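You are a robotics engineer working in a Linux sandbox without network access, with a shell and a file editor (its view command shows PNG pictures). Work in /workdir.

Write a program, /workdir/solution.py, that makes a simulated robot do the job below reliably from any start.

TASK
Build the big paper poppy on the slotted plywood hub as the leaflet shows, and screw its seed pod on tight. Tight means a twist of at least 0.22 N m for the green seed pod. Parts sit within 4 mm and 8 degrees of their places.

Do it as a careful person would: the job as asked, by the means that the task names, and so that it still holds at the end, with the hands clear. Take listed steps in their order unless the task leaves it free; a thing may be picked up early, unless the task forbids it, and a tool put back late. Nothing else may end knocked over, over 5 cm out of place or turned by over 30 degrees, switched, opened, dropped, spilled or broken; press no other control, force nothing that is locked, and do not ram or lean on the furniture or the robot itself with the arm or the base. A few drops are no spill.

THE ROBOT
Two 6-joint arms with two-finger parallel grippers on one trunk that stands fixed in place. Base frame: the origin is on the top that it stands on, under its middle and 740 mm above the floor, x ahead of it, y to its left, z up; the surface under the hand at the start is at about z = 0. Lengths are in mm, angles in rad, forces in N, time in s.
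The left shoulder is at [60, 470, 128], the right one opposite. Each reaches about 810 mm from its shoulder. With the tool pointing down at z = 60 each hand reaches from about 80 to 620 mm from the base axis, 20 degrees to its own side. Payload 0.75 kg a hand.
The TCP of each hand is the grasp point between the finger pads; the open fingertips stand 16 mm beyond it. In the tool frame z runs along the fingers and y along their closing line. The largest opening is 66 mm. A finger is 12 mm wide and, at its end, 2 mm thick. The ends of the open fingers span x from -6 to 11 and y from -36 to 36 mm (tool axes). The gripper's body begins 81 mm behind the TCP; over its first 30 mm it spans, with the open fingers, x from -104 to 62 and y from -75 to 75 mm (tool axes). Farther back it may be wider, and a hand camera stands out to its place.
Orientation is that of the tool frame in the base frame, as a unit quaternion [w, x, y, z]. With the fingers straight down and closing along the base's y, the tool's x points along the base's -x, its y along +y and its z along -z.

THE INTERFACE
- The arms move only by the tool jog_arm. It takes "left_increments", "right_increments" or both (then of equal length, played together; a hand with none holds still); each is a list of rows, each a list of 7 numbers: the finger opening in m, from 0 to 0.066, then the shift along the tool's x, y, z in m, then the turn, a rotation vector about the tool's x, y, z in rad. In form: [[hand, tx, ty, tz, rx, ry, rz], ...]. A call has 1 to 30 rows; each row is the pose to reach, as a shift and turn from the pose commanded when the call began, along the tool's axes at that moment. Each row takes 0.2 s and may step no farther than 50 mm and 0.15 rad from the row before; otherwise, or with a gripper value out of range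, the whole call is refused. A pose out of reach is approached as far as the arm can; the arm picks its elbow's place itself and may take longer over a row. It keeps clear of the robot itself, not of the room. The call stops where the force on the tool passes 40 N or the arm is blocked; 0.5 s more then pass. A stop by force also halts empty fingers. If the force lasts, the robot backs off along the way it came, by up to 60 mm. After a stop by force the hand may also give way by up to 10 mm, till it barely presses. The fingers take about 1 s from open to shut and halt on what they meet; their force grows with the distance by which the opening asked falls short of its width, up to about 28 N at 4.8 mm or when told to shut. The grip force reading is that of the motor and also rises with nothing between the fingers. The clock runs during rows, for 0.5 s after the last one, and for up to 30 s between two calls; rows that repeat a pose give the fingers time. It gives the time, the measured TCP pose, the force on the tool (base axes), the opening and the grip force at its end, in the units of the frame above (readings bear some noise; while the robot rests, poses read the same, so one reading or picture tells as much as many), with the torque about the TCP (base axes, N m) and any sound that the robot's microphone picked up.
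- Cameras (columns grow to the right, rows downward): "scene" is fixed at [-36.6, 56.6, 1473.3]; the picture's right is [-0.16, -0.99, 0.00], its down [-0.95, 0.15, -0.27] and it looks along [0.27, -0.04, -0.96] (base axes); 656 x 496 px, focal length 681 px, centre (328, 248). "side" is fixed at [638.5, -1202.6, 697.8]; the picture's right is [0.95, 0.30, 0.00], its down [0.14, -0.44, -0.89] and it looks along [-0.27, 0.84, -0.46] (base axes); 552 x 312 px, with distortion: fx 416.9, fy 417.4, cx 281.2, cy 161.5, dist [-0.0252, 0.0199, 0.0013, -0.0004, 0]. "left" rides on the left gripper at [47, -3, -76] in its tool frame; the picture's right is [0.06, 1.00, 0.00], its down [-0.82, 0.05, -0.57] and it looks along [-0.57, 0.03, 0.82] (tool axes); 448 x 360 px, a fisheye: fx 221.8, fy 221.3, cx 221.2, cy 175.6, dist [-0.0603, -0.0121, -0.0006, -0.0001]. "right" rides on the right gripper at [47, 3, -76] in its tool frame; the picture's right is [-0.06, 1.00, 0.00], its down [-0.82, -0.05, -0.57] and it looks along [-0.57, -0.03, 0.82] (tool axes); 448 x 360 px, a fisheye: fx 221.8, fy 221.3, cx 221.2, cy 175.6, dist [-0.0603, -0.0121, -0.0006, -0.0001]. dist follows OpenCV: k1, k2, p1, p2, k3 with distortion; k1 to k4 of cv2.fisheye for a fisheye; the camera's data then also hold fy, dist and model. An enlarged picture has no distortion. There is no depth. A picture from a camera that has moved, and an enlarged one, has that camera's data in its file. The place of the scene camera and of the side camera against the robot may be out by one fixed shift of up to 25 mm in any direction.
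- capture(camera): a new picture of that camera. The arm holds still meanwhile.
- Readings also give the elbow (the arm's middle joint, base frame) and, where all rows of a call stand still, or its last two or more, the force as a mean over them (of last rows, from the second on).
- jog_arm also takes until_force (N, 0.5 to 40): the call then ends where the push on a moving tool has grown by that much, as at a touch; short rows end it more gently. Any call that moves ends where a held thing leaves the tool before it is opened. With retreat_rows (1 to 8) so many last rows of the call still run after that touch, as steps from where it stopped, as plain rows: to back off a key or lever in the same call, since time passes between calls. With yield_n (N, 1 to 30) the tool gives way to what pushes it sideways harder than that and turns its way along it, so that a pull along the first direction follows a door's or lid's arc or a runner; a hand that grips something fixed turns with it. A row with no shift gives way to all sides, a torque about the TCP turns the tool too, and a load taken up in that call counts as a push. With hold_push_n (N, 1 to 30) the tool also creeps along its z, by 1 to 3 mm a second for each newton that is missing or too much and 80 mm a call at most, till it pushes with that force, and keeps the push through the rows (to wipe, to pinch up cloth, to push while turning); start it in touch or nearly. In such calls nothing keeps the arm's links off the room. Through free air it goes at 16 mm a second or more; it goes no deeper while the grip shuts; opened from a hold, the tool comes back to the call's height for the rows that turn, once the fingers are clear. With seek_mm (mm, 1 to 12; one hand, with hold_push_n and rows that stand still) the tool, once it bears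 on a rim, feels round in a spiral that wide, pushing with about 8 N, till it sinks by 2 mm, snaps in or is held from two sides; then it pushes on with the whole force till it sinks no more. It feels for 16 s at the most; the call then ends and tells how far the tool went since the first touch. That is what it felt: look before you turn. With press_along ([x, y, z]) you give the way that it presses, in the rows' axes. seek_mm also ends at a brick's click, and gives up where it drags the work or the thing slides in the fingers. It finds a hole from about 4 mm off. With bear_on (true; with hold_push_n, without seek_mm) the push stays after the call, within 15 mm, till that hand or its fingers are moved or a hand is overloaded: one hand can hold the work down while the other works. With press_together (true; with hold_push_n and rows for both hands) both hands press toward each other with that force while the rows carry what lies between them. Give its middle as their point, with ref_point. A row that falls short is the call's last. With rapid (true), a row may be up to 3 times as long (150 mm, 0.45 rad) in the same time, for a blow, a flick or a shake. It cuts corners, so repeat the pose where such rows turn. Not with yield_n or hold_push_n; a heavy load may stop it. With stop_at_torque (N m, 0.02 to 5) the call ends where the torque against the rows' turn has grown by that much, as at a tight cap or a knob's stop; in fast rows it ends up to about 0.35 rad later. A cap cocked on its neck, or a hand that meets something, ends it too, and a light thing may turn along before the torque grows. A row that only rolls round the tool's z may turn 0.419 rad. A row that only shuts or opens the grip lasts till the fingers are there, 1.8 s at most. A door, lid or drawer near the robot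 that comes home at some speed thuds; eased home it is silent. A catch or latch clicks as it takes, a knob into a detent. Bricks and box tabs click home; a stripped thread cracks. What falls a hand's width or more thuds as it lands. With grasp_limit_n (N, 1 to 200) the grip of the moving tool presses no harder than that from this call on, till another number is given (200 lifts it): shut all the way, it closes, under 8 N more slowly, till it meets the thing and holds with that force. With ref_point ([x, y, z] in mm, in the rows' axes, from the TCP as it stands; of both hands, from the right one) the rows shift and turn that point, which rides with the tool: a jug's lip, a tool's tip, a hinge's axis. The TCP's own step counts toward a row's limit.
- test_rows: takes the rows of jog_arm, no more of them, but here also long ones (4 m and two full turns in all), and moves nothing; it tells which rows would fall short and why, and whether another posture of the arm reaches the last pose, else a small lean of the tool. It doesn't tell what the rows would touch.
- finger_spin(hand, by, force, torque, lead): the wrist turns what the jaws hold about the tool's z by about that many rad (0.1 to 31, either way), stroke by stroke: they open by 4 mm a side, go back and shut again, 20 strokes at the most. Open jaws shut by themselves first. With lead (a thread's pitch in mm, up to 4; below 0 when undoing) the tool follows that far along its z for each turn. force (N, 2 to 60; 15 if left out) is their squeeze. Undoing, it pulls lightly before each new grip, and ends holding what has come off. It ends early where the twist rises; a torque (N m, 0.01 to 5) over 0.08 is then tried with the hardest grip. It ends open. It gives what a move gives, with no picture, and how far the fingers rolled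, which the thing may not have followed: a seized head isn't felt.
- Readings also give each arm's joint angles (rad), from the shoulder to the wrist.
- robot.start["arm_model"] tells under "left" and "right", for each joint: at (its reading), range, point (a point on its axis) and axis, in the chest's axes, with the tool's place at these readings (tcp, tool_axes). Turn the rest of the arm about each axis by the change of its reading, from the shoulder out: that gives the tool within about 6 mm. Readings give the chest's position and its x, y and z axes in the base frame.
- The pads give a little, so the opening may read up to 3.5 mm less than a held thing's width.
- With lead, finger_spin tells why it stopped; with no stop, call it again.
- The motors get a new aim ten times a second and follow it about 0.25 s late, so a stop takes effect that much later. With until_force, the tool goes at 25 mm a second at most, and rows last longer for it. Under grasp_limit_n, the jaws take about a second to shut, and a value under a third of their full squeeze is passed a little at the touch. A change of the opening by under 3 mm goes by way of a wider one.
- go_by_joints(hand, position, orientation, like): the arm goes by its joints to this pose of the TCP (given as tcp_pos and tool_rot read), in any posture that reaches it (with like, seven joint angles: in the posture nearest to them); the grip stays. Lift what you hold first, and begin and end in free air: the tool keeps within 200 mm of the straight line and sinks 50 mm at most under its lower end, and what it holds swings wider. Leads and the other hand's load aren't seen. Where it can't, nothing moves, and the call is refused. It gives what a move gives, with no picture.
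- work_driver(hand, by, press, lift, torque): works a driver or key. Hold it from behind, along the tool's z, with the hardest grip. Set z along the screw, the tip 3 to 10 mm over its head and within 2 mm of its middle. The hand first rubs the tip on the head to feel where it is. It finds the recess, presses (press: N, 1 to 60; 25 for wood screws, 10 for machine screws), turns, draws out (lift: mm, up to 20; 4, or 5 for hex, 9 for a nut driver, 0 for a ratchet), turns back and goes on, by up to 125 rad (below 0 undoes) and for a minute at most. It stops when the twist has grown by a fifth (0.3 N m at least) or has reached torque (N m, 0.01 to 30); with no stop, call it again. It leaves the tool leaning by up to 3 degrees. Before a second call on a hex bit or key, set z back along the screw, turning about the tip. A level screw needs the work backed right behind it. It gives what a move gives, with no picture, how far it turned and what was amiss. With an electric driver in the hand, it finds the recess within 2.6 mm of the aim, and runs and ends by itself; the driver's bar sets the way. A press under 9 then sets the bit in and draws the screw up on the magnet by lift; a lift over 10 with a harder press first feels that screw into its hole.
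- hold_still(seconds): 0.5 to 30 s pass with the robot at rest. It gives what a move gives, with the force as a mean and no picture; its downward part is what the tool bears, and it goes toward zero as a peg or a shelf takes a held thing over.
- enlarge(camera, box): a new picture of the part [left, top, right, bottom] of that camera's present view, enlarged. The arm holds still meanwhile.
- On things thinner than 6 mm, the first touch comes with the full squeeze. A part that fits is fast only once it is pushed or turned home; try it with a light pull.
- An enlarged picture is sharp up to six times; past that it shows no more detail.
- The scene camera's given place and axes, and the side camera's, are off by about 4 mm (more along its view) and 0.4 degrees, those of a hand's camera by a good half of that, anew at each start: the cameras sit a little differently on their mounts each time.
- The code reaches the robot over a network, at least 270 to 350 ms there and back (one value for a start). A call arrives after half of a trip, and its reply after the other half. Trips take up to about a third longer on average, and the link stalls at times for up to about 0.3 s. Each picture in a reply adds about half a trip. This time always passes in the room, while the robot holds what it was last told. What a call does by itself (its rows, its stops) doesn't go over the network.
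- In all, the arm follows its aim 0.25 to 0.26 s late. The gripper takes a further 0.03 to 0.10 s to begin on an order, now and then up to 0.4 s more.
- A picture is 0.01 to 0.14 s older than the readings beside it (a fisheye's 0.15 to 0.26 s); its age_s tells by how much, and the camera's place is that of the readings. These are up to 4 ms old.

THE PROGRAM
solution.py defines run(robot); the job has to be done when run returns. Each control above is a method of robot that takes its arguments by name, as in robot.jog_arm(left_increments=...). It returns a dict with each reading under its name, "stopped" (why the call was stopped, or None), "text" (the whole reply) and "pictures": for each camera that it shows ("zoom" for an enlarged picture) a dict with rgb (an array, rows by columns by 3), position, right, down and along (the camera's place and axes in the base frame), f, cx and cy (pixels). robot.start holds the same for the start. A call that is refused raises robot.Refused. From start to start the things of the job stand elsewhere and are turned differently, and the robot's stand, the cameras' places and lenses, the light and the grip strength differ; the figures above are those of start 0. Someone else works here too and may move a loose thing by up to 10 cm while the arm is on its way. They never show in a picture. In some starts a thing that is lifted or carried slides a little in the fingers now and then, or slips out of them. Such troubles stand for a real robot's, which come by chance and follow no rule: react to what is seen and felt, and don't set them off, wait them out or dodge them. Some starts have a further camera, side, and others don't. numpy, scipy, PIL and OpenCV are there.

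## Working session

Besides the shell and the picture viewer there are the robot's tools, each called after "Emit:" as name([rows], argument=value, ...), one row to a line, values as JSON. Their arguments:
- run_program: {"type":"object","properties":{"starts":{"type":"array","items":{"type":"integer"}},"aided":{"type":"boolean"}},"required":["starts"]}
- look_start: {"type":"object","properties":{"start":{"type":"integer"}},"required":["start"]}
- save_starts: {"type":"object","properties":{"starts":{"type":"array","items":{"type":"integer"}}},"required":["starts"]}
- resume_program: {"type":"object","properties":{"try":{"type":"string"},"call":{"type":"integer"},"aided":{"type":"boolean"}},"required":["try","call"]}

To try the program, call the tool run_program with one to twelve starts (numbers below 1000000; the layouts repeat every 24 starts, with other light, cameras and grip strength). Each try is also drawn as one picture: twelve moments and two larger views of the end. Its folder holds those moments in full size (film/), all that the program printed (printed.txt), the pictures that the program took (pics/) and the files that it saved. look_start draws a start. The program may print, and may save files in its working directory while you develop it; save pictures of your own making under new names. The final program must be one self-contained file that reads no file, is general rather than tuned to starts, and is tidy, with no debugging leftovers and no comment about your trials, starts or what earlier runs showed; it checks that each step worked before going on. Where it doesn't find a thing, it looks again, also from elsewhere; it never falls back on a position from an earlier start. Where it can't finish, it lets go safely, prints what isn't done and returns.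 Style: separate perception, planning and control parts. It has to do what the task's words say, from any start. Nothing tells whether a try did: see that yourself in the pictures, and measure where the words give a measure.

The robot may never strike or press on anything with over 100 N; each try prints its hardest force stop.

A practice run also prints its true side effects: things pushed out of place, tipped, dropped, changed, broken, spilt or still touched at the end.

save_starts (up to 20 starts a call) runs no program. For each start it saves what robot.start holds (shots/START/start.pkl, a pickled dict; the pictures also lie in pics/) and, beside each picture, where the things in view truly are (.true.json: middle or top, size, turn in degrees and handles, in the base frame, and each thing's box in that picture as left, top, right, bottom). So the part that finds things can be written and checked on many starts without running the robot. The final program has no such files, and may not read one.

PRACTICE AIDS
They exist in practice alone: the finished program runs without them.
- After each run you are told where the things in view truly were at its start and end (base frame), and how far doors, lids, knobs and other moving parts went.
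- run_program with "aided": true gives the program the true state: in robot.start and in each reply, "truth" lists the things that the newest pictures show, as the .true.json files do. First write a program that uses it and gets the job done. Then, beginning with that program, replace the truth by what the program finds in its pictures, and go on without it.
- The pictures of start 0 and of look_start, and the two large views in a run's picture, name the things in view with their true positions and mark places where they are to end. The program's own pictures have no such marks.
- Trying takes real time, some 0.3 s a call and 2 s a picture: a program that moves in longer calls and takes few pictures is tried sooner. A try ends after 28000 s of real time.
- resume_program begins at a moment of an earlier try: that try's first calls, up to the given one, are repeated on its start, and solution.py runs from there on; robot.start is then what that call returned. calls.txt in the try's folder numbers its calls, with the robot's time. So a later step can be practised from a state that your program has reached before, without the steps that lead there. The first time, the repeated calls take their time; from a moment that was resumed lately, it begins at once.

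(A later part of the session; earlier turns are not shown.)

```bash
cd /workdir/dev/src; sed -n '88,215p' 10_base.py; cat 20_vision.py
```

```text
def bearing(vector):
    return float(np.arctan2(vector[1], vector[0]))


def heading(pose):
    return bearing(pose[:, 0])


def tilt(pose):
    return float(np.arccos(np.clip(pose[2, 2], -1, 1)))


def wrap(angle, period=2 * np.pi):
    return (angle + period / 2) % period - period / 2


def unit(vectors):
    return vectors / np.maximum(np.linalg.norm(vectors, axis=-1, keepdims=True), 1e-9)


def circle(radius, height, count=24):
    angles = np.arange(count) * 2 * np.pi / count
    return np.c_[radius * np.cos(angles), radius * np.sin(angles), np.full(count, float(height))]


def drum(radius, low, high, count=24):
    return np.r_[circle(radius, low, count), circle(radius, high, count)]


def rectangle(half_x, half_y, height=0.0):
    return np.array([(half_x, half_y, height), (-half_x, half_y, height),
                     (-half_x, -half_y, height), (half_x, -half_y, height)])


def block(low, high, pitch=1e9):
    """A grid of points that fills a box, its corners included."""
    axes = [np.linspace(a, b, int((b - a) / pitch) + 2) if b > a else [a] for a, b in zip(low, high)]
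    return np.stack(np.meshgrid(*axes, indexing="ij"), -1).reshape(-1, 3).astype(float)


DOWN = rot_y(np.pi)  # the tool's axes with the fingers straight down

# The hub's frame lies in the middle of its underside, with x toward an outer slot.
HUB_RADIUS, HUB_TOP, FLOWER_RADIUS = 68.0, 20.0, 166.0
BOSS_RADIUS, BOSS_TOP = 12.0, 38.0
STUD_RADIUS, STUD_TOP = 4.0, 60.0
SLOT_HALF, SLOT_FLOOR, SLOT_PITCH = np.array([6.3, 8.3]), 4.0, 3.7 * DEG
SLOTS = [frame(rot_z(k * np.pi / 4)) @ shift(x=28.0 if k % 2 else 52.0, z=SLOT_FLOOR) for k in range(8)]
SLOTS_FOR = {"large": (0, 2, 4, 6), "small": (1, 3, 5, 7)}

# A petal's frame lies in the middle of its peg's foot, with x toward the blade.
PEG_HALF, PEG_HEIGHT, PEG_BEVEL = np.array([6.0, 8.0]), 33.0, 0.7
PEG_CORNERS = block((*-PEG_HALF, 0), (*PEG_HALF, PEG_HEIGHT))

# The ring's and the pod's frames lie in the middle of their undersides.
RING_RADIUS, RING_CORE, RING_TOP, RING_HOLE = 29.0, 17.3, 12.0, 4.6
POD_RADIUS, POD_TOP, POD_TRAVEL, THREAD_PITCH = 17.0, 30.0, 8.3, 1.25
POD_PROFILE = ((14.9, 0.0), (14.9, 12.0), (15.4, 11.0), (16.4, 13.0), (17.0, 19.0), (16.7, 25.0), (14.0, 28.2))

# A petal board's frame lies in the middle of its underside; it has a socket at each corner.
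BOARD_HALVES, BOARD_TOP = ((111.0, 98.0), (94.0, 89.0)), 12.0
SOCKET_INSET, SOCKET_HALF, SOCKET_TOP, SOCKET_PITCH = 25.0, 14.0, 27.0, 5 * DEG

# The leaflet's frame lies in the middle of its lower edge, with x toward its back.
LEAFLET_HALF, LEAFLET_HEIGHT, LEAFLET_LEAN = 210.0, 265.0, 27 * DEG
POLE_RADIUS, POLE_FOOT, ARM_FOOT = 22.0, 52.0, 112.0


class Blade:
    """A petal's paper blade, given by its side edge (root to corner) and half of its far rim."""

    def __init__(self, side, rim, rest_pitch, flipped_pitch):
        side, rim, mirror = np.array(side), np.array(rim), np.array([1, -1, 1])
        self.side = CubicSpline(np.linspace(0, 1, len(side)), side)
        across = np.r_[side[-1:], rim, rim[-2::-1] * mirror, side[-1:] * mirror]
        self.rim = CubicSpline(np.linspace(0, 1, len(across)), across)
        self.root, self.tip = side[0] * (1, 0, 1), rim[-1]
        self.rest_pitch, self.flipped_pitch = rest_pitch, flipped_pitch
        self.border = self.contour(0.0)
        self.coloured = self.contour(0.27)
        self.middle = self.coloured.mean(0)

    def contour(self, start):
        """The closed edge of the blade from a share of its length outward."""
        side = self.side(np.linspace(start, 1, 12))
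        return np.r_[side, self.rim(np.linspace(0, 1, 12))[1:-1], side[::-1] * (1, -1, 1)]

    def spine(self, along):
        return self.root + np.multiply.outer(along, self.tip - self.root)

    def surface(self):
        rows = []
        for along in np.linspace(0.04, 1, 14):
            edge, middle = self.side(along), self.spine(along)
            across = np.linspace(-1, 1, int(edge[1] / 4) + 2)
            rows.append(middle + np.c_[across ** 2, across, across ** 2] * (edge - middle))
        return np.concatenate(rows)

    def lying(self, yaw, flipped=False):
        """The pose of a petal that lies on the table with its peg at the origin."""
        turn = rot_z(yaw + np.pi) @ rot_y(-self.flipped_pitch) if flipped else rot_z(yaw) @ rot_y(self.rest_pitch)
        return frame(turn, (0, 0, -(PEG_CORNERS @ turn[2]).min()))

    def laid(self, pose, flipped=False):
        """The lying pose that covers the same ground as some other pose."""
        middle = carry(pose, self.middle)
        lying = self.lying(bearing(middle - pose[:3, 3]), flipped)
        return shift(*(middle - carry(lying, self.middle))[:2]) @ lying


BLADES = {
    "large": Blade([(6.0, 8.1, 19.0), (16.3, 16.9, 23.9), (25.2, 28.1, 27.7), (33.5, 39.5, 31.1),
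                    (41.5, 50.6, 34.8), (49.7, 60.8, 38.7), (58.9, 68.9, 43.2), (68.7, 71.0, 48.7),
                    (77.8, 70.9, 55.6)],
                   [(95.1, 51.1, 50.7), (107.1, 27.5, 45.7), (110.7, 0.0, 45.1)], 22 * DEG, 164 * DEG),
    "small": Blade([(6.0, 8.3, 19.3), (13.8, 13.7, 27.7), (21.5, 21.8, 35.1), (28.6, 30.2, 41.9),
                    (35.1, 38.6, 49.3), (42.0, 45.9, 57.0), (48.9, 50.8, 65.9), (56.2, 51.7, 76.2),
                    (63.8, 52.0, 86.6)],
                   [(78.2, 36.8, 82.1), (86.2, 18.9, 78.6), (88.6, 0.0, 77.0)], 41 * DEG, 141 * DEG),
}


def stands(kind, pose):
    """Whether this is a petal that stands with its peg in a socket or a slot."""
    return kind in BLADES and tilt(pose) < 9 * DEG and pose[2, 3] < SOCKET_TOP - 8



# ======================================================================================
# Perception: pictures, outlines of the parts, finding them, and the rig's calibration
# ======================================================================================

def camera_pose(picture):
    left, _, right = np.linalg.svd(np.c_[picture["right"], picture["down"], picture["along"]])
    return frame(left @ right, picture["position"])


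class View:
    """A picture with the best estimate of its camera's pose; a hand's also has the arm's angles and tool."""

    def __init__(self, picture, pose, gains, angles=None, tool=None):
        self.rgb = cv2.GaussianBlur(np.asarray(picture["rgb"], np.float32), (0, 0), 0.6) * gains
        self.size = np.array(self.rgb.shape[1::-1])
        self.focal = np.array([picture["f"], picture.get("fy", picture["f"])], float)
        self.centre = np.array([picture["cx"], picture["cy"]], float) - 0.5
        self.fisheye = np.array(picture["dist"], float) if picture.get("model") == "fisheye" else None
        self.pose, self.angles, self.tool, self.glare = pose, angles, tool, 248 * gains[0]
        self.covered = np.full(self.rgb.shape[:2], self.fisheye is not None, np.uint8)
        cv2.circle(self.covered, tuple(map(int, self.centre)), int(0.98 * self.focal[0]), 0, -1)

    def project(self, points):
        local = (np.asarray(points, float) - self.pose[:3, 3]) @ self.pose[:3, :3]
        if self.fisheye is None:
            return self.centre + self.focal * local[..., :2] / np.maximum(local[..., 2:], 1.0)
        radius = np.maximum(np.linalg.norm(local[..., :2], axis=-1, keepdims=True), 1e-9)
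        angle = np.minimum(np.arctan2(radius, local[..., 2:]), 1.6)
        bent = angle * (1 + sum(k * angle ** (2 * n + 2) for n, k in enumerate(self.fisheye)))
        return self.centre + self.focal * local[..., :2] * bent / radius

    def scale(self, point):
        """Pixels per mm at a point."""
        return self.focal[0] / np.linalg.norm(point - self.pose[:3, 3])

    def colours(self, pixels, image=None):
        pixels = np.asarray(pixels, np.float32)
        return cv2.remap(self.rgb if image is None else image, pixels[..., 0], pixels[..., 1],
                         cv2.INTER_LINEAR, borderMode=cv2.BORDER_REPLICATE)

    def shows(self, pixels, covered=None):
        inside = ((pixels >= 2) & (pixels <= self.size - 3)).all(-1)
        at = np.clip(np.rint(pixels), 0, self.size - 1).astype(int)
        return inside & ((self.covered if covered is None else covered)[at[..., 1], at[..., 0]] == 0)

    def paint(self, mask, points, convex=True, grow=0):
        """Fill the projected outline of some points into a mask."""
        pixels = np.clip(np.rint(self.project(points)), -8000, 8000).astype(np.int32)
        polygon = cv2.convexHull(pixels) if convex else pixels
        cv2.fillPoly(mask, [polygon], 1)
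        if grow >= 1:
            cv2.polylines(mask, [polygon], True, 1, int(2 * grow) + 1)
        return mask

    def cover(self, points, convex=True, margin=1.0):
        """Note that something stands in the way here."""
        self.paint(self.covered, points, convex, margin * self.scale(np.mean(points, 0)))


# An outline is a set of marks on a part's edges. Each has a place, the edge's direction, a direction
# into the part, the feature that is higher inside than outside, and how exactly the shape is known.
Marks = namedtuple("Marks", "points along inward feature spread")
Fit = namedtuple("Fit", "pose share count firmness")
DARK, RED, WOOD, LIGHT, GREEN = range(5)


def features(rgb):
    red, green, blue = rgb[..., 0], rgb[..., 1], rgb[..., 2]
    return np.stack([-np.maximum(red, green), red - green, red - blue, (red + green + blue) / 3,
                     np.clip(np.minimum(green - blue, 1.5 * green - 1.25 * red), 0, None)], -1)


def marks(points, along, inward, feature, spread, keep=slice(None)):
    count = len(points)
    whole = (points, np.broadcast_to(along, (count, 3)), np.broadcast_to(inward, (count, 3)),
             np.broadcast_to(feature, count), np.broadcast_to(spread, count))
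    return Marks(*(column[keep] for column in whole))


def joined(parts):
    return Marks(*(np.concatenate(column) for column in zip(*parts)))


def placed(pose, mark):
    return mark._replace(points=carry(pose, mark.points), along=mark.along @ pose[:3, :3].T,
                         inward=mark.inward @ pose[:3, :3].T)


def circle_marks(radius, height, feature, spread, count=48, hole=False, keep=None):
    points = circle(radius, height, count)
    outward = circle(1.0, 0.0, count)
    return marks(points, np.cross(UP, outward), outward if hole else -outward, feature, spread,
                 slice(None) if keep is None else keep(points, outward))


def inside_polygon(points, polygon):
    a, b = polygon[:, None], np.roll(polygon, 1, 0)[:, None]
    spans = (a[..., 1] > points[:, 1]) != (b[..., 1] > points[:, 1])
    crossing = a[..., 0] + (points[:, 1] - a[..., 1]) * (b[..., 0] - a[..., 0]) / (b[..., 1] - a[..., 1] + 1e-12)
    return (spans & (points[:, 0] < crossing)).sum(0) % 2 == 1


def seen_from(eye, points):
    """Points as an eye sees them that looks at the frame's origin."""
    ahead = unit(-eye)
    right = unit(np.cross(ahead, (0.13, 0.99, 0.05) if abs(ahead[1]) < 0.8 else (0.99, 0.13, 0.05)))
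    rays = points - eye
    return np.c_[rays @ right, rays @ np.cross(ahead, right)] / np.maximum(rays @ ahead, 1.0)[:, None]


def peg_marks(eye):
    """The silhouette of the peg, a box with rounded edges."""
    middle, half = np.array([0, 0, PEG_HEIGHT / 2]), np.r_[PEG_HALF, PEG_HEIGHT / 2] - PEG_BEVEL
    axes, parts = np.eye(3), []
    for run, one, two in ((0, 1, 2), (1, 0, 2), (2, 0, 1)):
        for first, second in ((1, 1), (1, -1), (-1, 1), (-1, -1)):
            foot = middle + first * half[one] * axes[one] + second * half[two] * axes[two]
            if (first * (eye - foot)[one] > 0) != (second * (eye - foot)[two] > 0):
                outward = unit(np.cross(axes[run], eye - foot))
                outward *= np.sign(outward @ (first * axes[one] + second * axes[two]))
                steps = np.linspace(-0.88, 0.88, int(half[run] * 1.2)) * half[run]
                parts.append(marks(foot + PEG_BEVEL * outward + np.outer(steps, axes[run]),
                                   axes[run], -outward, DARK, 0.08))
    return joined(parts)


def petal_outline(kind):
    blade = BLADES[kind]
    along = np.r_[np.linspace(0.05, 0.19, 6), np.linspace(0.32, 0.97, 18)]
    edge, run = blade.side(along), unit(blade.side(along, 1))
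    inward = unit((blade.spine(along) - edge) * (1.6, 1, 1.6))
    sides = [marks(edge * flip, run * flip, inward * flip, np.where(along < 0.25, DARK, RED), 0.45)
             for flip in ((1, 1, 1), (1, -1, 1))]
    across = np.linspace(0.03, 0.97, 24)
    rim = marks(blade.rim(across), unit(blade.rim(across, 1)), unit(blade.root - blade.rim(across)), RED, 2.0)
    paper = joined(sides + [rim])

    def outline(eye):
        peg = peg_marks(eye)
        corners = cv2.convexHull(seen_from(eye, PEG_CORNERS * (1.2, 1.15, 1)).astype(np.float32))[:, 0]
        clear_peg = ~inside_polygon(seen_from(eye, peg.points - peg.inward), seen_from(eye, blade.border))
        clear_paper = ~inside_polygon(seen_from(eye, paper.points), corners)
        return joined([marks(*peg, clear_peg), marks(*paper, clear_paper)])
    return outline


def slot_marks(slot):
    steps, parts = np.linspace(-0.8, 0.8, 7), []
    for run, across in ((0, 1), (1, 0)):
        for sign in (1, -1):
            points = np.full((len(steps), 3), HUB_TOP - SLOT_FLOOR)
            points[:, run], points[:, across] = steps * SLOT_HALF[run], sign * SLOT_HALF[across]
            parts.append(marks(carry(slot, points), slot[:3, run], -sign * slot[:3, across], DARK, 0.06))
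    return joined(parts)


def silhouette(eye, profile, count=72):
    """Evenly spaced points on the outer edge of a convex round body, given by its radii at some heights."""
    points = np.concatenate([circle(radius, height, count) for radius, height in profile])
    flat = seen_from(eye, points)
    hull = cv2.convexHull(flat.astype(np.float32) * 1000, returnPoints=False)[:, 0]
    loop = np.r_[hull, hull[0]]
    way = np.r_[0, np.linalg.norm(np.diff(flat[loop], axis=0), axis=1).cumsum()]
    return np.transpose([np.interp(np.arange(count) / count * way[-1], way, column) for column in points[loop].T])


def unhidden(eye, mark, fitted, own=None):
    """The marks, in the hub's frame, that neither the hub's post nor what is fitted to it stands in front of."""
    central = own in ("ring", "pod", "post")
    post = [(drum(BOSS_RADIUS, HUB_TOP, BOSS_TOP), True), (drum(STUD_RADIUS, BOSS_TOP, STUD_TOP, 12), True)]
    bodies = [] if central else post
    for place in set(fitted) - {own}:
        kind, pose = RESTING[place]
        if kind in BLADES and not central:
            bodies.append((carry(pose, PEG_CORNERS.clip((-9, -9, HUB_TOP - SLOT_FLOOR), 99)), True))
            if kind == "small" or own not in SLOTS_FOR["small"]:
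                bodies.append((carry(pose, BLADES[kind].border * (1, 1.08, 1)), False))
        elif kind not in BLADES and own != "pod" and (kind, own) != ("ring", "post"):
            radius, top = (RING_RADIUS + 2, RING_TOP) if kind == "ring" else (POD_RADIUS, POD_TOP)
            bodies.append((carry(pose, drum(radius, 0, top)), True))
    beside, hidden = seen_from(eye, mark.points - 0.7 * mark.inward), np.zeros(len(mark.points), bool)
    for points, convex in bodies:
        polygon = seen_from(eye, points)
        hidden |= inside_polygon(beside, cv2.convexHull(polygon.astype(np.float32))[:, 0] if convex else polygon)
    return marks(*mark, ~hidden)


def flower_outline(fitted):
    """The hub's slots and rim, and the pegs that stand in it."""
    slots = joined([slot_marks(slot) for slot in SLOTS])

    def outline(eye):
        def faces_eye(points, outward):
            return ((eye - points) * outward).sum(1) > 0
        rim = [circle_marks(HUB_RADIUS, HUB_TOP, WOOD, 0.25, 90, keep=lambda *ring: ~faces_eye(*ring)),
               circle_marks(HUB_RADIUS, 0.2, WOOD, 0.4, 90, keep=faces_eye)]
        parts = [unhidden(eye, joined([slots] + rim), fitted)]
        for slot in set(fitted) & set(range(8)):
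            petal = fitted_outline(slot, fitted)(carry(inverse(RESTING[slot][1]), eye))
            peg = marks(*petal._replace(spread=petal.spread + 0.35),
                        np.abs(petal.points[:, :2]).max(1) < PEG_HALF[1] + 0.1)
            parts.append(placed(RESTING[slot][1], peg))
        return joined(parts)
    return outline


def resting_outline(kind, pose):
    """What shows of a part at rest in some pose: an upright petal has its foot in a socket or a slot."""
    def outline(eye):
        mark = OUTLINES[kind](eye)
        return marks(*mark, mark.points[:, 2] > HUB_TOP - SLOT_FLOOR + 1) if stands(kind, pose) else mark
    return outline


def fitted_outline(place, fitted):
    """What shows of a part in its place on the flower, in the part's own frame."""
    kind, pose = RESTING[place]

    def outline(eye):
        mark = placed(pose, resting_outline(kind, pose)(eye))
        return placed(inverse(pose), unhidden(carry(pose, eye), mark, fitted, place))
    return outline


def ring_outline(eye):
    if eye[2] < 0:
        return joined([circle_marks(RING_HOLE, 0.0, LIGHT, 0.1, 32, hole=True),
                       circle_marks(RING_RADIUS, 0.0, DARK, 0.4, 120)])

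    def near_side(points, outward):
        return (unit((eye - points) * (1, 1, 0)) * outward).sum(1) * np.linalg.norm(eye[:2]) > 0.2 * eye[2]
    return joined([circle_marks(RING_HOLE, RING_TOP, LIGHT, 0.1, 32, hole=True),
                   circle_marks(RING_CORE, RING_TOP, LIGHT, 0.15, 64),
                   circle_marks(RING_RADIUS, 0.0, DARK, 0.2, 90, keep=near_side)])


def pod_outline(eye):
    collar, body = silhouette(eye, POD_PROFILE[:2]), silhouette(eye, POD_PROFILE[2:])
    return joined([marks(edge, unit(np.roll(edge, -1, 0) - np.roll(edge, 1, 0)), unit(edge.mean(0) - edge), GREEN, 0.25,
                         ~inside_polygon(seen_from(eye, edge), seen_from(eye, other)))
                   for edge, other in ((collar, body), (body, collar))])


def fingertip_outline(opening):
    corners = np.array([(8.4, 0, 16), (-1.9, 0, 16), (12.0, 10, -4), (-8.7, 1.8, -4)])
    front, back, outer, inner = corners + (0, opening / 2, 0)
    parts = [marks((first + np.outer(np.linspace(0.12, 0.9, count), last - first)) * flip,
                   unit(last - first) * flip, np.multiply(inward, flip), DARK, 0.15)
             for first, last, count, inward in ((front, outer, 12, (-1, 0, -0.3)), (front, back, 4, (0, 1, -0.3)),
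                                                (back, inner, 12, (0, 1, 0)))
             for flip in ((1, 1, 1), (1, -1, 1))]
    return lambda eye: joined(parts)


OUTLINES = {"large": petal_outline("large"), "small": petal_outline("small"), "ring": ring_outline, "pod": pod_outline}


def edges_near(view, pose, outline, reach):
    """Look along each mark's normal, up to reach mm either way, for the edge that belongs to it.

    Gives, for the marks in view, the edge's offset and the mark's spread in pixels, whether an edge
    was found at all, and how the offset changes with a nudge of the pose.
    """
    every = outline(carry(inverse(pose), view.pose[:3, 3]))
    mark = marks(*every, view.shows(view.project(carry(pose, every.points))))
    if len(mark.points) < 8:
        return None
    places = carry(pose, mark.points)
    pixels = view.project(places)
    slopes = np.stack([view.project(places + 0.1 * pose[:3, axis]) - pixels for axis in range(3)], -1) * 10
    along = unit(np.einsum("nij,nj->ni", slopes, mark.along))
    normal = along[:, ::-1] * (1, -1)
    normal *= np.where(np.einsum("ni,nij,nj->n", normal, slopes, mark.inward) > 0, -1, 1)[:, None]
    pull = np.einsum("ni,nij->nj", normal, slopes)
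    scale = np.linalg.norm(pull, axis=1)
    spread = np.hypot(0.3, mark.spread * scale)
    step = np.maximum(np.maximum(reach * scale, 2.2 * spread), 3.0) / 12
    width = np.maximum(step, 0.8)
    offsets = np.arange(-12, 13) * step[:, None]
    drop = 0
    for aside in (-1.0, 0.0, 1.0):
        line = (pixels + aside * width[:, None] * along)[:, None] + offsets[..., None] * normal[:, None]
        gap = (width[:, None] * normal)[:, None]
        change = features(view.colours(line - gap)) - features(view.colours(line + gap))
        drop = drop + np.take_along_axis(change, mark.feature[:, None, None], 2)[..., 0] / 3
    best = (drop * np.exp(-0.5 * (np.arange(-12, 13) / 11) ** 2))[:, 1:-1].argmax(1) + 1
    rows = np.arange(len(best))
    before, peak, after = drop[rows, best - 1], drop[rows, best], drop[rows, best + 1]
    fine = np.clip(0.5 * (after - before) / np.maximum(2 * peak - before - after, 1e-3), -1, 1)
    found = peak > np.where(mark.feature == LIGHT, 3.0, 7.0)
    return (best - 12 + fine) * step, spread, found, np.c_[np.cross(mark.points, pull), pull], scale


def align(view, outline, pose, doubt, reaches, anchor=None):
    """Pull an outline onto a picture's edges.

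    doubt gives how far the true pose may lie from anchor: three turns and three shifts in the part's
    own axes, or the matrix that weighs them.
    """
    anchor = pose if anchor is None else anchor
    prior = np.diag(1 / np.square(doubt)) if np.ndim(doubt) == 1 else doubt
    for reach in reaches:
        edges = edges_near(view, pose, outline, reach)
        if edges is None:
            return Fit(pose, 0.0, 0, prior)
        offset, spread, found, rates, scale = edges
        loose = np.hypot(spread, max(reach - reaches[-1], 0) * scale / 3)
        drift, step = difference(anchor, pose), np.zeros(6)
        for softness in (3.0, 2.0, 1.5, 1.5):
            weight = found / (1 + ((offset - rates @ step) / (softness * loose)) ** 2) ** 2 / loose ** 2
            firmness = rates.T @ (rates * weight[:, None]) + prior
            step = np.linalg.solve(firmness, rates.T @ (weight * offset) - prior @ drift)
        pose = pose @ nudge(step)
    agrees = found & (np.abs(offset - rates @ step) < 2.2 * spread)
    return Fit(pose, float(agrees.mean()), int(agrees.sum()), firmness)
```

```bash
cd /workdir/dev/src; cat 26_rig.py 40_control.py; cd ..; cat lib.py dbg.py drops.py
```

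```text
class Rig:
    """What the readings leave out: each joint's zero error and each camera's error on its mount."""

    JOINT_DOUBT = np.array([1.5, 1.0, 1.0, 3.0, 2.0, 4.0]) * DEG
    MOUNT_DOUBT = np.array([0.25 * DEG] * 3 + [2.2, 2.2, 4.0])
    SIGHT_DOUBT = np.array([0.15 * DEG] * 3 + [0.4] * 3)
    CAMERA_AT = {"left": (47, -3, -76), "right": (47, 3, -76)}  # in the tool's axes

    def __init__(self, start):
        chest = np.array(start["chest position"], float)
        self.arms = {side: Kinematics(start["arm_model"][side], chest) for side in SIDES}
        self.biases, self.mounts = {}, {}  # a bias takes a picture's given place to that of the tool's readings
        for side in SIDES:
            tool, camera = self.arms[side].forward(self.read_angles(side, start)), camera_pose(start["pictures"][side])
            self.biases[side] = shift(*carry(tool, self.CAMERA_AT[side]) - camera[:3, 3])
            self.mounts[side] = inverse(tool) @ self.biases[side] @ camera
        self.joint_errors = {side: np.zeros(6) for side in SIDES}
        self.mount_errors = {side: np.zeros(6) for side in SIDES}
        self.scene_shift = np.zeros(3)
        self.gains = {camera: white_balance(picture) for camera, picture in start["pictures"].items()}
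        self.sightings, self.fingertips = [], {}
        for side in SIDES:
            self.sight_fingertips(side, start["pictures"][side], start[side + "_opening"])

    def sight_fingertips(self, side, picture, opening):
        """Find a camera's error on its mount from where the fingertips are in its picture."""
        view = View(picture, self.mounts[side], self.gains[side])
        doubt = [0.2 * DEG] * 3 + [4, 3, 5]
        fit = align(view, fingertip_outline(opening), np.eye(4), doubt, (8, 6, 4, 3, 2, 1, 0.5, 0.5))
        if fit.share > 0.8:
            self.fingertips[side] = inverse(view.pose) @ fit.pose
            self.mount_errors[side] = difference(self.mounts[side], inverse(self.fingertips[side]))

    def read_angles(self, side, reply):
        """An arm's joint readings, trimmed by the reading of the TCP, which is the finer one."""
        angles, forward = six_angles(reply[side + "_joint angles"], side), self.arms[side].forward
        here = forward(angles)[:3, 3]
        rates = np.array([forward(angles + step)[:3, 3] - here for step in np.eye(6) / 1000]).T * 1000
        miss = reply[side + "_tcp_pos"] - here
        return angles + rates.T @ np.linalg.solve(rates @ rates.T + 150 ** 2 * np.eye(3), miss)

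    def tool(self, side, angles):
        """Where the tool truly is when the joints read these angles."""
        return self.arms[side].forward(angles + self.joint_errors[side])

    def angles_for(self, side, pose):
        """What the joints read when the tool is truly at this pose."""
        return self.arms[side].backward(pose) - self.joint_errors[side]

    def mount(self, side):
        return self.mounts[side] @ nudge(self.mount_errors[side])

    def view(self, camera, picture):
        if camera not in SIDES:
            return View(picture, shift(*self.scene_shift) @ camera_pose(picture), self.gains[camera])
        angles = self.arms[camera].backward(self.biases[camera] @ camera_pose(picture) @ inverse(self.mounts[camera]))
        tool = self.tool(camera, angles)
        return View(picture, tool @ self.mount(camera), self.gains[camera], angles, tool)

    def add_sighting(self, side, view, fit):
        doubt = np.sqrt(4 * np.diag(np.linalg.inv(fit.firmness)) + self.SIGHT_DOUBT ** 2)
        self.sightings.append((side, view.angles, inverse(view.pose) @ fit.pose, doubt))

    def calibrate(self, hub):
        """Fit the errors so that all sightings show one hub that lies flat on the table.

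        Gives its pose, and the worst misfit as a multiple of what is to be expected.
        """
        def adopt(values):
            for side, block_of_values in zip(SIDES, values[:24].reshape(2, 12)):
                self.joint_errors[side] = block_of_values[:6] * self.JOINT_DOUBT
                self.mount_errors[side] = block_of_values[6:] * self.MOUNT_DOUBT
            return frame(rot_z(heading(hub) + values[26] * DEG), (*(hub[:2, 3] + values[24:26]), 0))

        def misfit(values):
            pose = adopt(values)
            return np.concatenate([values[:24], values[24:] / 50] + [
                difference(pose, self.tool(side, angles) @ self.mount(side) @ seen) / doubt
                for side, angles, seen, doubt in self.sightings] + [
                carry(self.mount(side) @ seen, (PAD_X, 0, FINGER_TIP)) / 0.7 - np.divide((PAD_X, 0, FINGER_TIP), 0.7)
                for side, seen in self.fingertips.items()])
        result = least_squares(misfit, np.zeros(27), loss="soft_l1", f_scale=2.5, max_nfev=30)
        return adopt(result.x), np.abs(result.fun).max()


def six_angles(readings, side):
    """The angles of an arm's six moving joints; the left arm mirrors the right one."""
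    angles = np.delete(np.array(readings, float), 2)
    return angles * (-1, 1, 1, -1, 1, -1) if side == "left" else angles

# ======================================================================================
# Control: the arms and the cameras
# ======================================================================================

class Setback(Exception):
    """A step didn't work out; the job looks again and goes on from there."""


class Arm:
    """Moves one tool along true poses, against the friction and sag of its soft joints.

    A joint stands still while its lag (reading less command) is within band of centre. To move it,
    the command has to lead by band; the arm learns both from each move.
    """

    BAND = np.array([5.0, 13.0, 5.5, 1.5, 2.5, 5.0]) / 1000
    STILL = np.array([0.8, 1.2, 1.2, 1.5, 1.5, 3.0]) / 1000
    STIFFNESS = 255000.0  # N mm for each rad of lag
    ROW_SHIFT, ROW_TURN = 46.0, 0.14

    def __init__(self, robot, rig, side):
        self.robot, self.rig, self.side, self.kin = robot, rig, side, rig.arms[side]
        self.band, self.centre, self.sense = self.BAND.copy(), np.zeros(6), np.zeros(6)
        self.opening, self.holding = WIDE_OPEN, None  # the opening asked for, and the width of what is held
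        self.note(robot.start)
        self.command = self.angles.copy()

    def note(self, reply):
        self.reply = reply
        self.angles = self.rig.read_angles(self.side, reply)
        self.force = np.array(reply[self.side + "_ft_force"], float)
        self.moment = np.array(reply[self.side + "_moment"], float)
        self.gap = float(reply[self.side + "_opening"])

    @property
    def pose(self):
        return self.rig.tool(self.side, self.angles)

    def rows(self, commands):
        back = inverse(self.kin.forward(self.command))
        steps = [back @ self.kin.forward(command) for command in commands]
        return np.array([np.r_[self.opening / 1000, step[:3, 3] / 1000, turn_vector(step)] for step in steps])

    def subdivide(self, commands):
        """Put in further commands wherever two lie more than a row apart."""
        result, last = [], self.command
        for command in commands:
            count = 1
            while not self.fits_rows([last + (command - last) * k / count for k in range(count + 1)]):
                count += 1 + count // 8
            result += [last + (command - last) * k / count for k in range(1, count + 1)]
            last = command
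        return result

    def fits_rows(self, commands):
        poses = [self.kin.forward(command) for command in commands]
        return all(distance(a, b) < self.ROW_SHIFT and np.trace(a[:3, :3].T @ b[:3, :3]) > 1 + 2 * np.cos(self.ROW_TURN)
                   for a, b in zip(poses, poses[1:]))

    def jog(self, rows, **options):
        try:
            self.note(self.robot.jog_arm(**{self.side + "_increments": np.asarray(rows).tolist()}, **options))
        except self.robot.Refused as refusal:
            self.relax()
            raise Setback(f"the {self.side} arm refused a move: {refusal}") from refusal
        short = re.search(r"out of reach[^:]*: row (\d+)", self.reply["text"])
        if short:
            row = np.asarray(rows[int(short[1]) - 1])
            command = self.kin.backward(self.kin.forward(self.command) @ nudge(np.r_[row[4:], 1000 * row[1:4]]))
            self.kin.refused.append((command + self.centre, Planner.DARING[1]))
            self.relax()
            raise Setback(f"the {self.side} arm can't reach there")
        return self.reply["stopped"]

    def may_pass(self, targets):
        """Ask the robot whether it would let the arm go through some readings, or hold it back from its body."""
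        ends = [self.angles] + targets
        commands = [angles - self.centre for first, second in zip(ends, targets)
                    for angles in np.linspace(first, second, 5)[1:]]
        with contextlib.suppress(self.robot.Refused):
            reply = self.robot.test_rows(**{self.side + "_increments": self.rows(commands).tolist()})
            return "robot's body" not in reply["text"]
        return True

    def keeps_hold(self):
        return self.holding is not None and abs(self.gap - self.holding) < 4

    def send(self, commands, **options):
        """Play joint commands as rows, in as few calls as may be."""
        commands = self.subdivide(commands)
        while commands:
            rows = self.rows(commands[:30])
            fine = np.linalg.norm(np.diff(rows[:, 4:], axis=0), axis=1) < 0.149
            count = len(rows) if fine.all() else int(fine.argmin()) + 1
            stopped = self.jog(rows[:count], **options)
            if stopped:
                self.relax()
                raise Setback(f"the {self.side} arm stopped: {stopped}")
            self.command, commands = commands[count - 1], commands[count:]
        if self.holding is not None and not self.keeps_hold():
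            raise Setback(f"something has slipped in the {self.side} hand")

    def follow(self, targets, learn=True, **options):
        """Lead the joints through the given readings."""
        before, earlier_sense = self.angles, self.sense
        place, commands = before.copy(), []
        for target in targets:
            moves = np.abs(target - place) > self.STILL
            sense = np.sign(target - place) * moves
            place = np.where(moves, target, place)
            commands.append(place - self.centre + sense * self.band)
        self.send(commands, **options)
        if not learn:
            self.sense = np.zeros(6)
            return
        lag = self.angles - self.command
        short = (targets[-1] - self.angles) * sense
        reverses = (sense * earlier_sense < 0) & (np.abs(targets[-1] - before) < 0.06)
        self.band = np.clip(self.band + 0.2 * short * reverses, 0.6 * self.BAND, 1.6 * self.BAND)
        trust = np.clip(np.abs(targets[-1] - before)[:3].max() / 0.1, 0.4, 1.0)
        found = np.where(sense != 0, lag + sense * self.band, np.clip(self.centre, lag - self.band, lag + self.band))
        self.centre = self.centre + trust * (found - self.centre)
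        self.sense = np.where(sense != 0, sense, earlier_sense)

    def glide(self, goal, step=25.0, **options):
        """Move the tool along a straight line, step mm a row."""
        way = difference(self.pose, goal)
        count = int(max(np.linalg.norm(way[3:]) / step, np.linalg.norm(way[:3]) / 0.12)) + 1
        poses = [self.pose @ nudge(way * k / count) for k in range(1, count + 1)]
        self.follow([self.rig.angles_for(self.side, pose) for pose in poses], **options)

    def rise(self, height, step=10.0):
        self.glide(shift(z=height) @ self.pose, step)

    def touch_down(self, depth):
        """Go straight down until the tool or its load meets something, by depth mm at the most."""
        with contextlib.suppress(Setback):
            self.glide(shift(z=-depth) @ self.pose, 5, learn=False, until_force=6)

    def downward(self, tool):
        """How the readings change for each mm that the tool sinks."""
        return (self.rig.angles_for(self.side, shift(z=-10) @ tool) - self.rig.angles_for(self.side, tool)) / 10

    def close_in(self, goal, point, within, tries=5):
        """Come down onto a pose until a point of the tool is within so many mm sideways of its aim.

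        Each try takes the same run-up, so that friction does the same each time and can be allowed for,
        and leaves every joint ready to go on sinking.
        """
        target, down = self.rig.angles_for(self.side, goal), self.downward(goal)
        sense = np.where(down < 0, -1.0, 1.0)
        run_up = 9 * down + 0.005 * sense
        for _ in range(tries):
            aim = target - self.centre + sense * self.band
            start = aim - run_up - 2 * sense * self.band
            self.send([start] * 2 + [aim - run_up * share for share in (0.9, 0.55, 0.25, 0.0)])
            self.centre = self.centre + 0.8 * (self.angles - target)
            miss = carry(goal, point) - carry(self.pose, point)
            if np.linalg.norm(miss[:2]) < within and abs(miss[2]) < 1.5:
                break
        self.sense = sense

    def sink(self, depth, step=3.0):
        """Go on down from where close_in ended."""
        pose, here = self.pose, self.rig.angles_for(self.side, self.pose)
        count = int(depth / step) + 1
        self.send([self.command + self.rig.angles_for(self.side, shift(z=-depth * k / count) @ pose) - here
                   for k in range(1, count + 1)])

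    def levers(self):
        """The torque on each joint, in N mm, for each newton that the tool presses down with."""
        outward = np.array([np.cos(self.angles[0]), np.sin(self.angles[0]), 0])
        shoulder, elbow, wrist = ((self.pose[:3, 3] - joint) @ outward for joint in self.kin.joints_at(self.angles))
        return np.array([0, shoulder, elbow, 0, wrist, 0])

    def bear_down(self, force):
        """Press straight down on what the tool rests on, with about that many newtons."""
        levers = self.levers()
        lead = self.band * np.sign(levers) * (np.abs(levers) > 20) + force * levers / self.STIFFNESS
        self.send([self.angles - self.centre + lead * share for share in (0.5, 0.8, 1.0)])

    def seek(self, width, force):
        """Let the tool feel for a hole below it."""
        self.jog([[self.opening / 1000] + [0.0] * 6] * 3, hold_push_n=force, seek_mm=width,
                 press_along=(-self.pose[2, :3]).tolist())
        self.relax()

    def roll(self, angle, rate=0.4, pitch=0.0, **options):
        """Turn about the tool's own z, rate rad a row, following a thread; tells whether the turn was cut short."""
        count, sink = int(abs(angle) / rate) + 1, pitch * angle / (2 * np.pi)
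        stopped = self.jog([[self.opening / 1000, 0, 0, sink * share / 1000, 0, 0, angle * share]
                            for share in np.arange(1, count + 1) / count], **options)
        self.command = self.command + self.downward(self.pose) * sink + (0, 0, 0, 0, 0, angle)
        return bool(stopped)

    def grip(self, opening):
        """Open or shut the fingers, with the arm bearing on nothing."""
        rows = 1 if opening == 0 else 2 + int(abs(opening - self.gap) / 14)
        self.opening, self.holding = float(opening), None
        self.send([self.angles - self.centre] * rows)

    def seize(self, width):
        """Shut the fingers; tells whether they have met something of about that width."""
        self.grip(0)
        self.holding = self.gap if abs(self.gap - width) < 4 else None
        return self.keeps_hold()

    def relax(self):
        """Take the present posture as the command, after the robot has moved or stopped by itself."""
        self.command, self.sense = self.angles - self.centre, np.zeros(6)
        self.resync()

    def resync(self):
        """Tell the robot the command outright, so that both agree on it."""
        pose = self.kin.forward(self.command)
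        x, y, z, w = Rotation.from_matrix(pose[:3, :3]).as_quat().tolist()
        try:
            self.note(self.robot.go_by_joints(hand=self.side, position=pose[:3, 3].tolist(), orientation=[w, x, y, z],
                                              like=list(self.reply[self.side + "_joint angles"])))
        except self.robot.Refused:
            self.command = self.angles.copy()


class Eyes:
    """Takes pictures and turns them into views."""

    def __init__(self, robot, rig):
        self.robot, self.rig = robot, rig

    def whole(self, camera):
        return self.rig.view(camera, self.robot.capture(camera=camera)["pictures"][camera])

    def close_up(self, camera, point, radius, tool=None):
        """A view of the ball of that radius round a point, enlarged if that shows more."""
        lens = self.rig.view(camera, self.robot.start["pictures"][camera])
        if tool is not None:
            lens.pose = tool @ self.rig.mount(camera)
        half = radius * lens.scale(point)
        if half < 0.45 * lens.size.min():
            middle = np.clip(lens.project(point), half, lens.size - half)
            box = np.r_[middle - half, middle + half].round(1).tolist()
            zoom = self.robot.enlarge(camera=camera, box=box)["pictures"]["zoom"]
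            if zoom["f"] > lens.focal[0]:
                return self.rig.view(camera, zoom)
        return self.whole(camera)

    def from_hand(self, arm, point=None, radius=None):
        """A view from an arm's camera, enlarged round a point if one is given, with the fingers marked off."""
        view = self.whole(arm.side) if point is None else self.close_up(arm.side, point, radius, arm.pose)
        for sign in (1, -1):
            view.cover(carry(view.tool, finger_hull(arm.gap, sign)[:8]), margin=1.2)
            carriage = block((-24, arm.gap / 2 + 5, -72), (24, arm.gap / 2 + 45, -42), 12) * (1, sign, 1)
            view.cover(carry(view.tool, carriage), margin=0.5)
        return view
import glob
for _f in sorted(glob.glob('/workdir/dev/src/*.py'))+['/workdir/dev/dbg.py']:
    exec(compile(open(_f).read(),_f,'exec'))
import json
def restore(path):
    class Up(pickle.Unpickler):
        def persistent_load(s,n): return globals()[n]
    r=Up(open(path,'rb')).load()
    for w in r:
        w=getattr(w,'world',w)
        if isinstance(w,World) and not hasattr(w,'table'): w.table=w.LOW+w.PITCH*cv2.convexHull(cv2.findNonZero(w.ground.astype(np.uint8)))[:,0]
    return r
def load_pic(path):
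    p=json.load(open(path[:-4]+'.json'));p['rgb']=np.array(Image.open(path).convert('RGB'));return p

# ---------------------------------------------------------------- dev-only hooks
import pickle, time, os
from PIL import Image
np.set_printoptions(precision=2, suppress=True, linewidth=200)
_N = [0]
def draw(view, name, items=()):
    k = 2 if view.size[0] < 500 else 1
    im = np.clip(view.rgb, 0, 255).astype('u1').copy()
    edge = cv2.morphologyEx(view.covered, cv2.MORPH_GRADIENT, np.ones((2, 2))) > 0
    im[edge] = (0, 120, 255)
    im = cv2.resize(im, None, fx=k, fy=k, interpolation=cv2.INTER_CUBIC)
    for outline, pose, col in items:
        m = outline(carry(inverse(pose), view.pose[:3, 3])); u = view.project(carry(pose, m.points))
        for p in ((u[view.shows(u)] + .5) * k - .5): cv2.circle(im, (int(p[0] * 8), int(p[1] * 8)), 10, col, -1, cv2.LINE_AA, 3)
    Image.fromarray(im).save(f'{name}.jpg', quality=88)
def P(pose):
    return '[%.1f %.1f %.1f | yaw %.1f tilt %.1f]' % (*pose[:3, 3], heading(pose) / DEG, tilt(pose) / DEG)
def D(d): return '(%.1f %.1f %.1f deg, %.2f %.2f %.2f mm)' % (*(d[:3] / DEG), *d[3:])
def truth_things(reply):
    t = reply.get('truth'); return (t['things'] if isinstance(t, dict) else t) if t else []
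def truth_pose(t):
    n = t['name']; c = np.array(t['centre']); yaw = t['yaw'] * DEG
    if 'petal' in n and 'board' not in n:
        off = (52.5, 0, 28.5) if 'large' in n else (42.5, 0, 44.5)
        return frame(rot_z(yaw) @ rot_y(t['tilt'] * DEG), c) @ shift(*(-np.array(off)))
    return frame(rot_z(yaw), c - (0, 0, t['size'][2] / 2))
CH_COL=np.array([(90,90,120),(60,150,140),(240,230,200),(200,0,40),(255,60,0),(255,150,0),(0,0,0),(120,255,0),(130,90,30)],'u1')
def chart_image(material,chart,items):
    im=CH_COL[material].copy()
    for fig,pose in items:
        for p in chart.polygons(fig,pose): cv2.polylines(im,[p],True,(255,0,255),1,shift=3)
    return np.ascontiguousarray(im.transpose(1,0,2)[::-1,::-1])

# ---- dev only: open the fingers at a random moment of a carry
LIMIT=3200
_RS=[None];_LEFT=[None];_DONE=Counter()
def _plan_drop(b,r,arm,part,grasp):
    if _RS[0] is None:
        _RS[0]=np.random.RandomState(int(abs(b.robot.start['left_tcp_pos'][0]*1000+b.robot.start['right_tcp_pos'][1]*77))%99991);b.mode=_RS[0].rand()<MODE_A
    rs=_RS[0];_LEFT[0]=None;key=(part.kind,len(b.world.fitted))
    if part.kind=='hub' or overturned(part.kind,part.pose) or _DONE[key]>=1: return
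    if rs.rand()<(0.55*b.mode if part.kind in BLADES else 1.0 if b.move.place is not None else 0):
        _LEFT[0]=rs.uniform(0,1.15),key;_ROWS[0]=0
_ROWS=[0];MODE_A=0.7
wrap_method(Builder,'pick_up',_plan_drop)
_send=Arm.send
def send(self,commands,**options):
    b=_B[0]
    if _LEFT[0] is None or b.grip is None or self.holding is None: return _send(self,commands,**options)
    share,key=_LEFT[0];commands=self.subdivide(commands)
    if share>1 and _ROWS[0]==0: _ROWS[0]=1;return _send(self,commands,**options)
    k=max(1,min(int(share*len(commands)),len(commands)-1)) if share<=1 else 1
    _LEFT[0]=None;_DONE[key]+=1;_SB[0]=0;b.recover_limit=False
    for _ in range(k//26): _send(self,commands[:26]);commands=commands[26:];k-=26
    part=commands[:k+3];rows=self.rows(part);rows[k:,0]=min(self.gap+14,66)/1000
    self.jog(rows);self.command=part[-1];self.jog(self.rows([self.command]))
    log('DROPPED',key,'at',P(self.pose@b.grip));self.relax()
    raise Setback('dropped on purpose')
Arm.send=send
def _stage(b):
    n=len(b.world.fitted)
    if getattr(b,'last_n',0)!=n: _SB[0]=0;b.recover_limit=False
    b.last_n=n
    if not b.world.open_places(): raise RuntimeError('dev limit')
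wrap_method(Builder,'step',None,_stage)
```

```bash
cd /workdir/runs/046_start141/pics; python3 - <<'EOF'
from PIL import Image
a=Image.open('459_zoom.png').crop((150,200,310,390)).resize((480,570),Image.LANCZOS)
b=Image.open('439_zoom.png').crop((100,125,360,385)).resize((570,570),Image.LANCZOS)
c=Image.open('463_zoom.png').crop((185,185,285,305)).resize((475,570),Image.LANCZOS)
W=Image.new('RGB',(1525,570));W.paste(a,(0,0));W.paste(b,(480,0));W.paste(c,(1050,0));W.save('/workdir/v/a.png')
EOF
cat 459_zoom.json | cut -c1-400; grep -n "def overturned" -A22 /workdir/dev/src/10_base.py; ls /workdir/runs/*/loose*.pkl | wc -l
```

```text
{"position": [241.4, 39.5, 244.8], "right": [0.8516, 0.5236, -0.0221], "down": [0.4436, -0.6979, 0.5622], "along": [0.2789, -0.4886, -0.8268], "f": 421.1, "cx": 211.1, "cy": 484.8, "age_s": 0.177}
225:def overturned(kind, pose):
226-    return askew(kind, pose) > 70 * DEG
227-
228-
229-@dataclass(eq=False)
230-class Part:
231-    """A thing of the job: a "large" or "small" petal, the "ring", the "pod" or the "hub"."""
232-    kind: str
233-    pose: np.ndarray
234-
235-
236-@dataclass(eq=False)
237-class Board:
238-    pose: np.ndarray
239-    half: tuple
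240-
241-    def sockets(self):
242-        return carry(self.pose, rectangle(*np.subtract(self.half, SOCKET_INSET), BOARD_TOP))
243-
244-
245-# The assembly: the kind and pose of what belongs in each place on the hub, in the leaflet's order.
246-PLACES = {**{slot: (kind, SLOTS[slot]) for kind, slots in SLOTS_FOR.items() for slot in slots},
247-          "ring": ("ring", shift(z=BOSS_TOP)), "pod": ("pod", shift(z=BOSS_TOP + RING_TOP))}
1121
```

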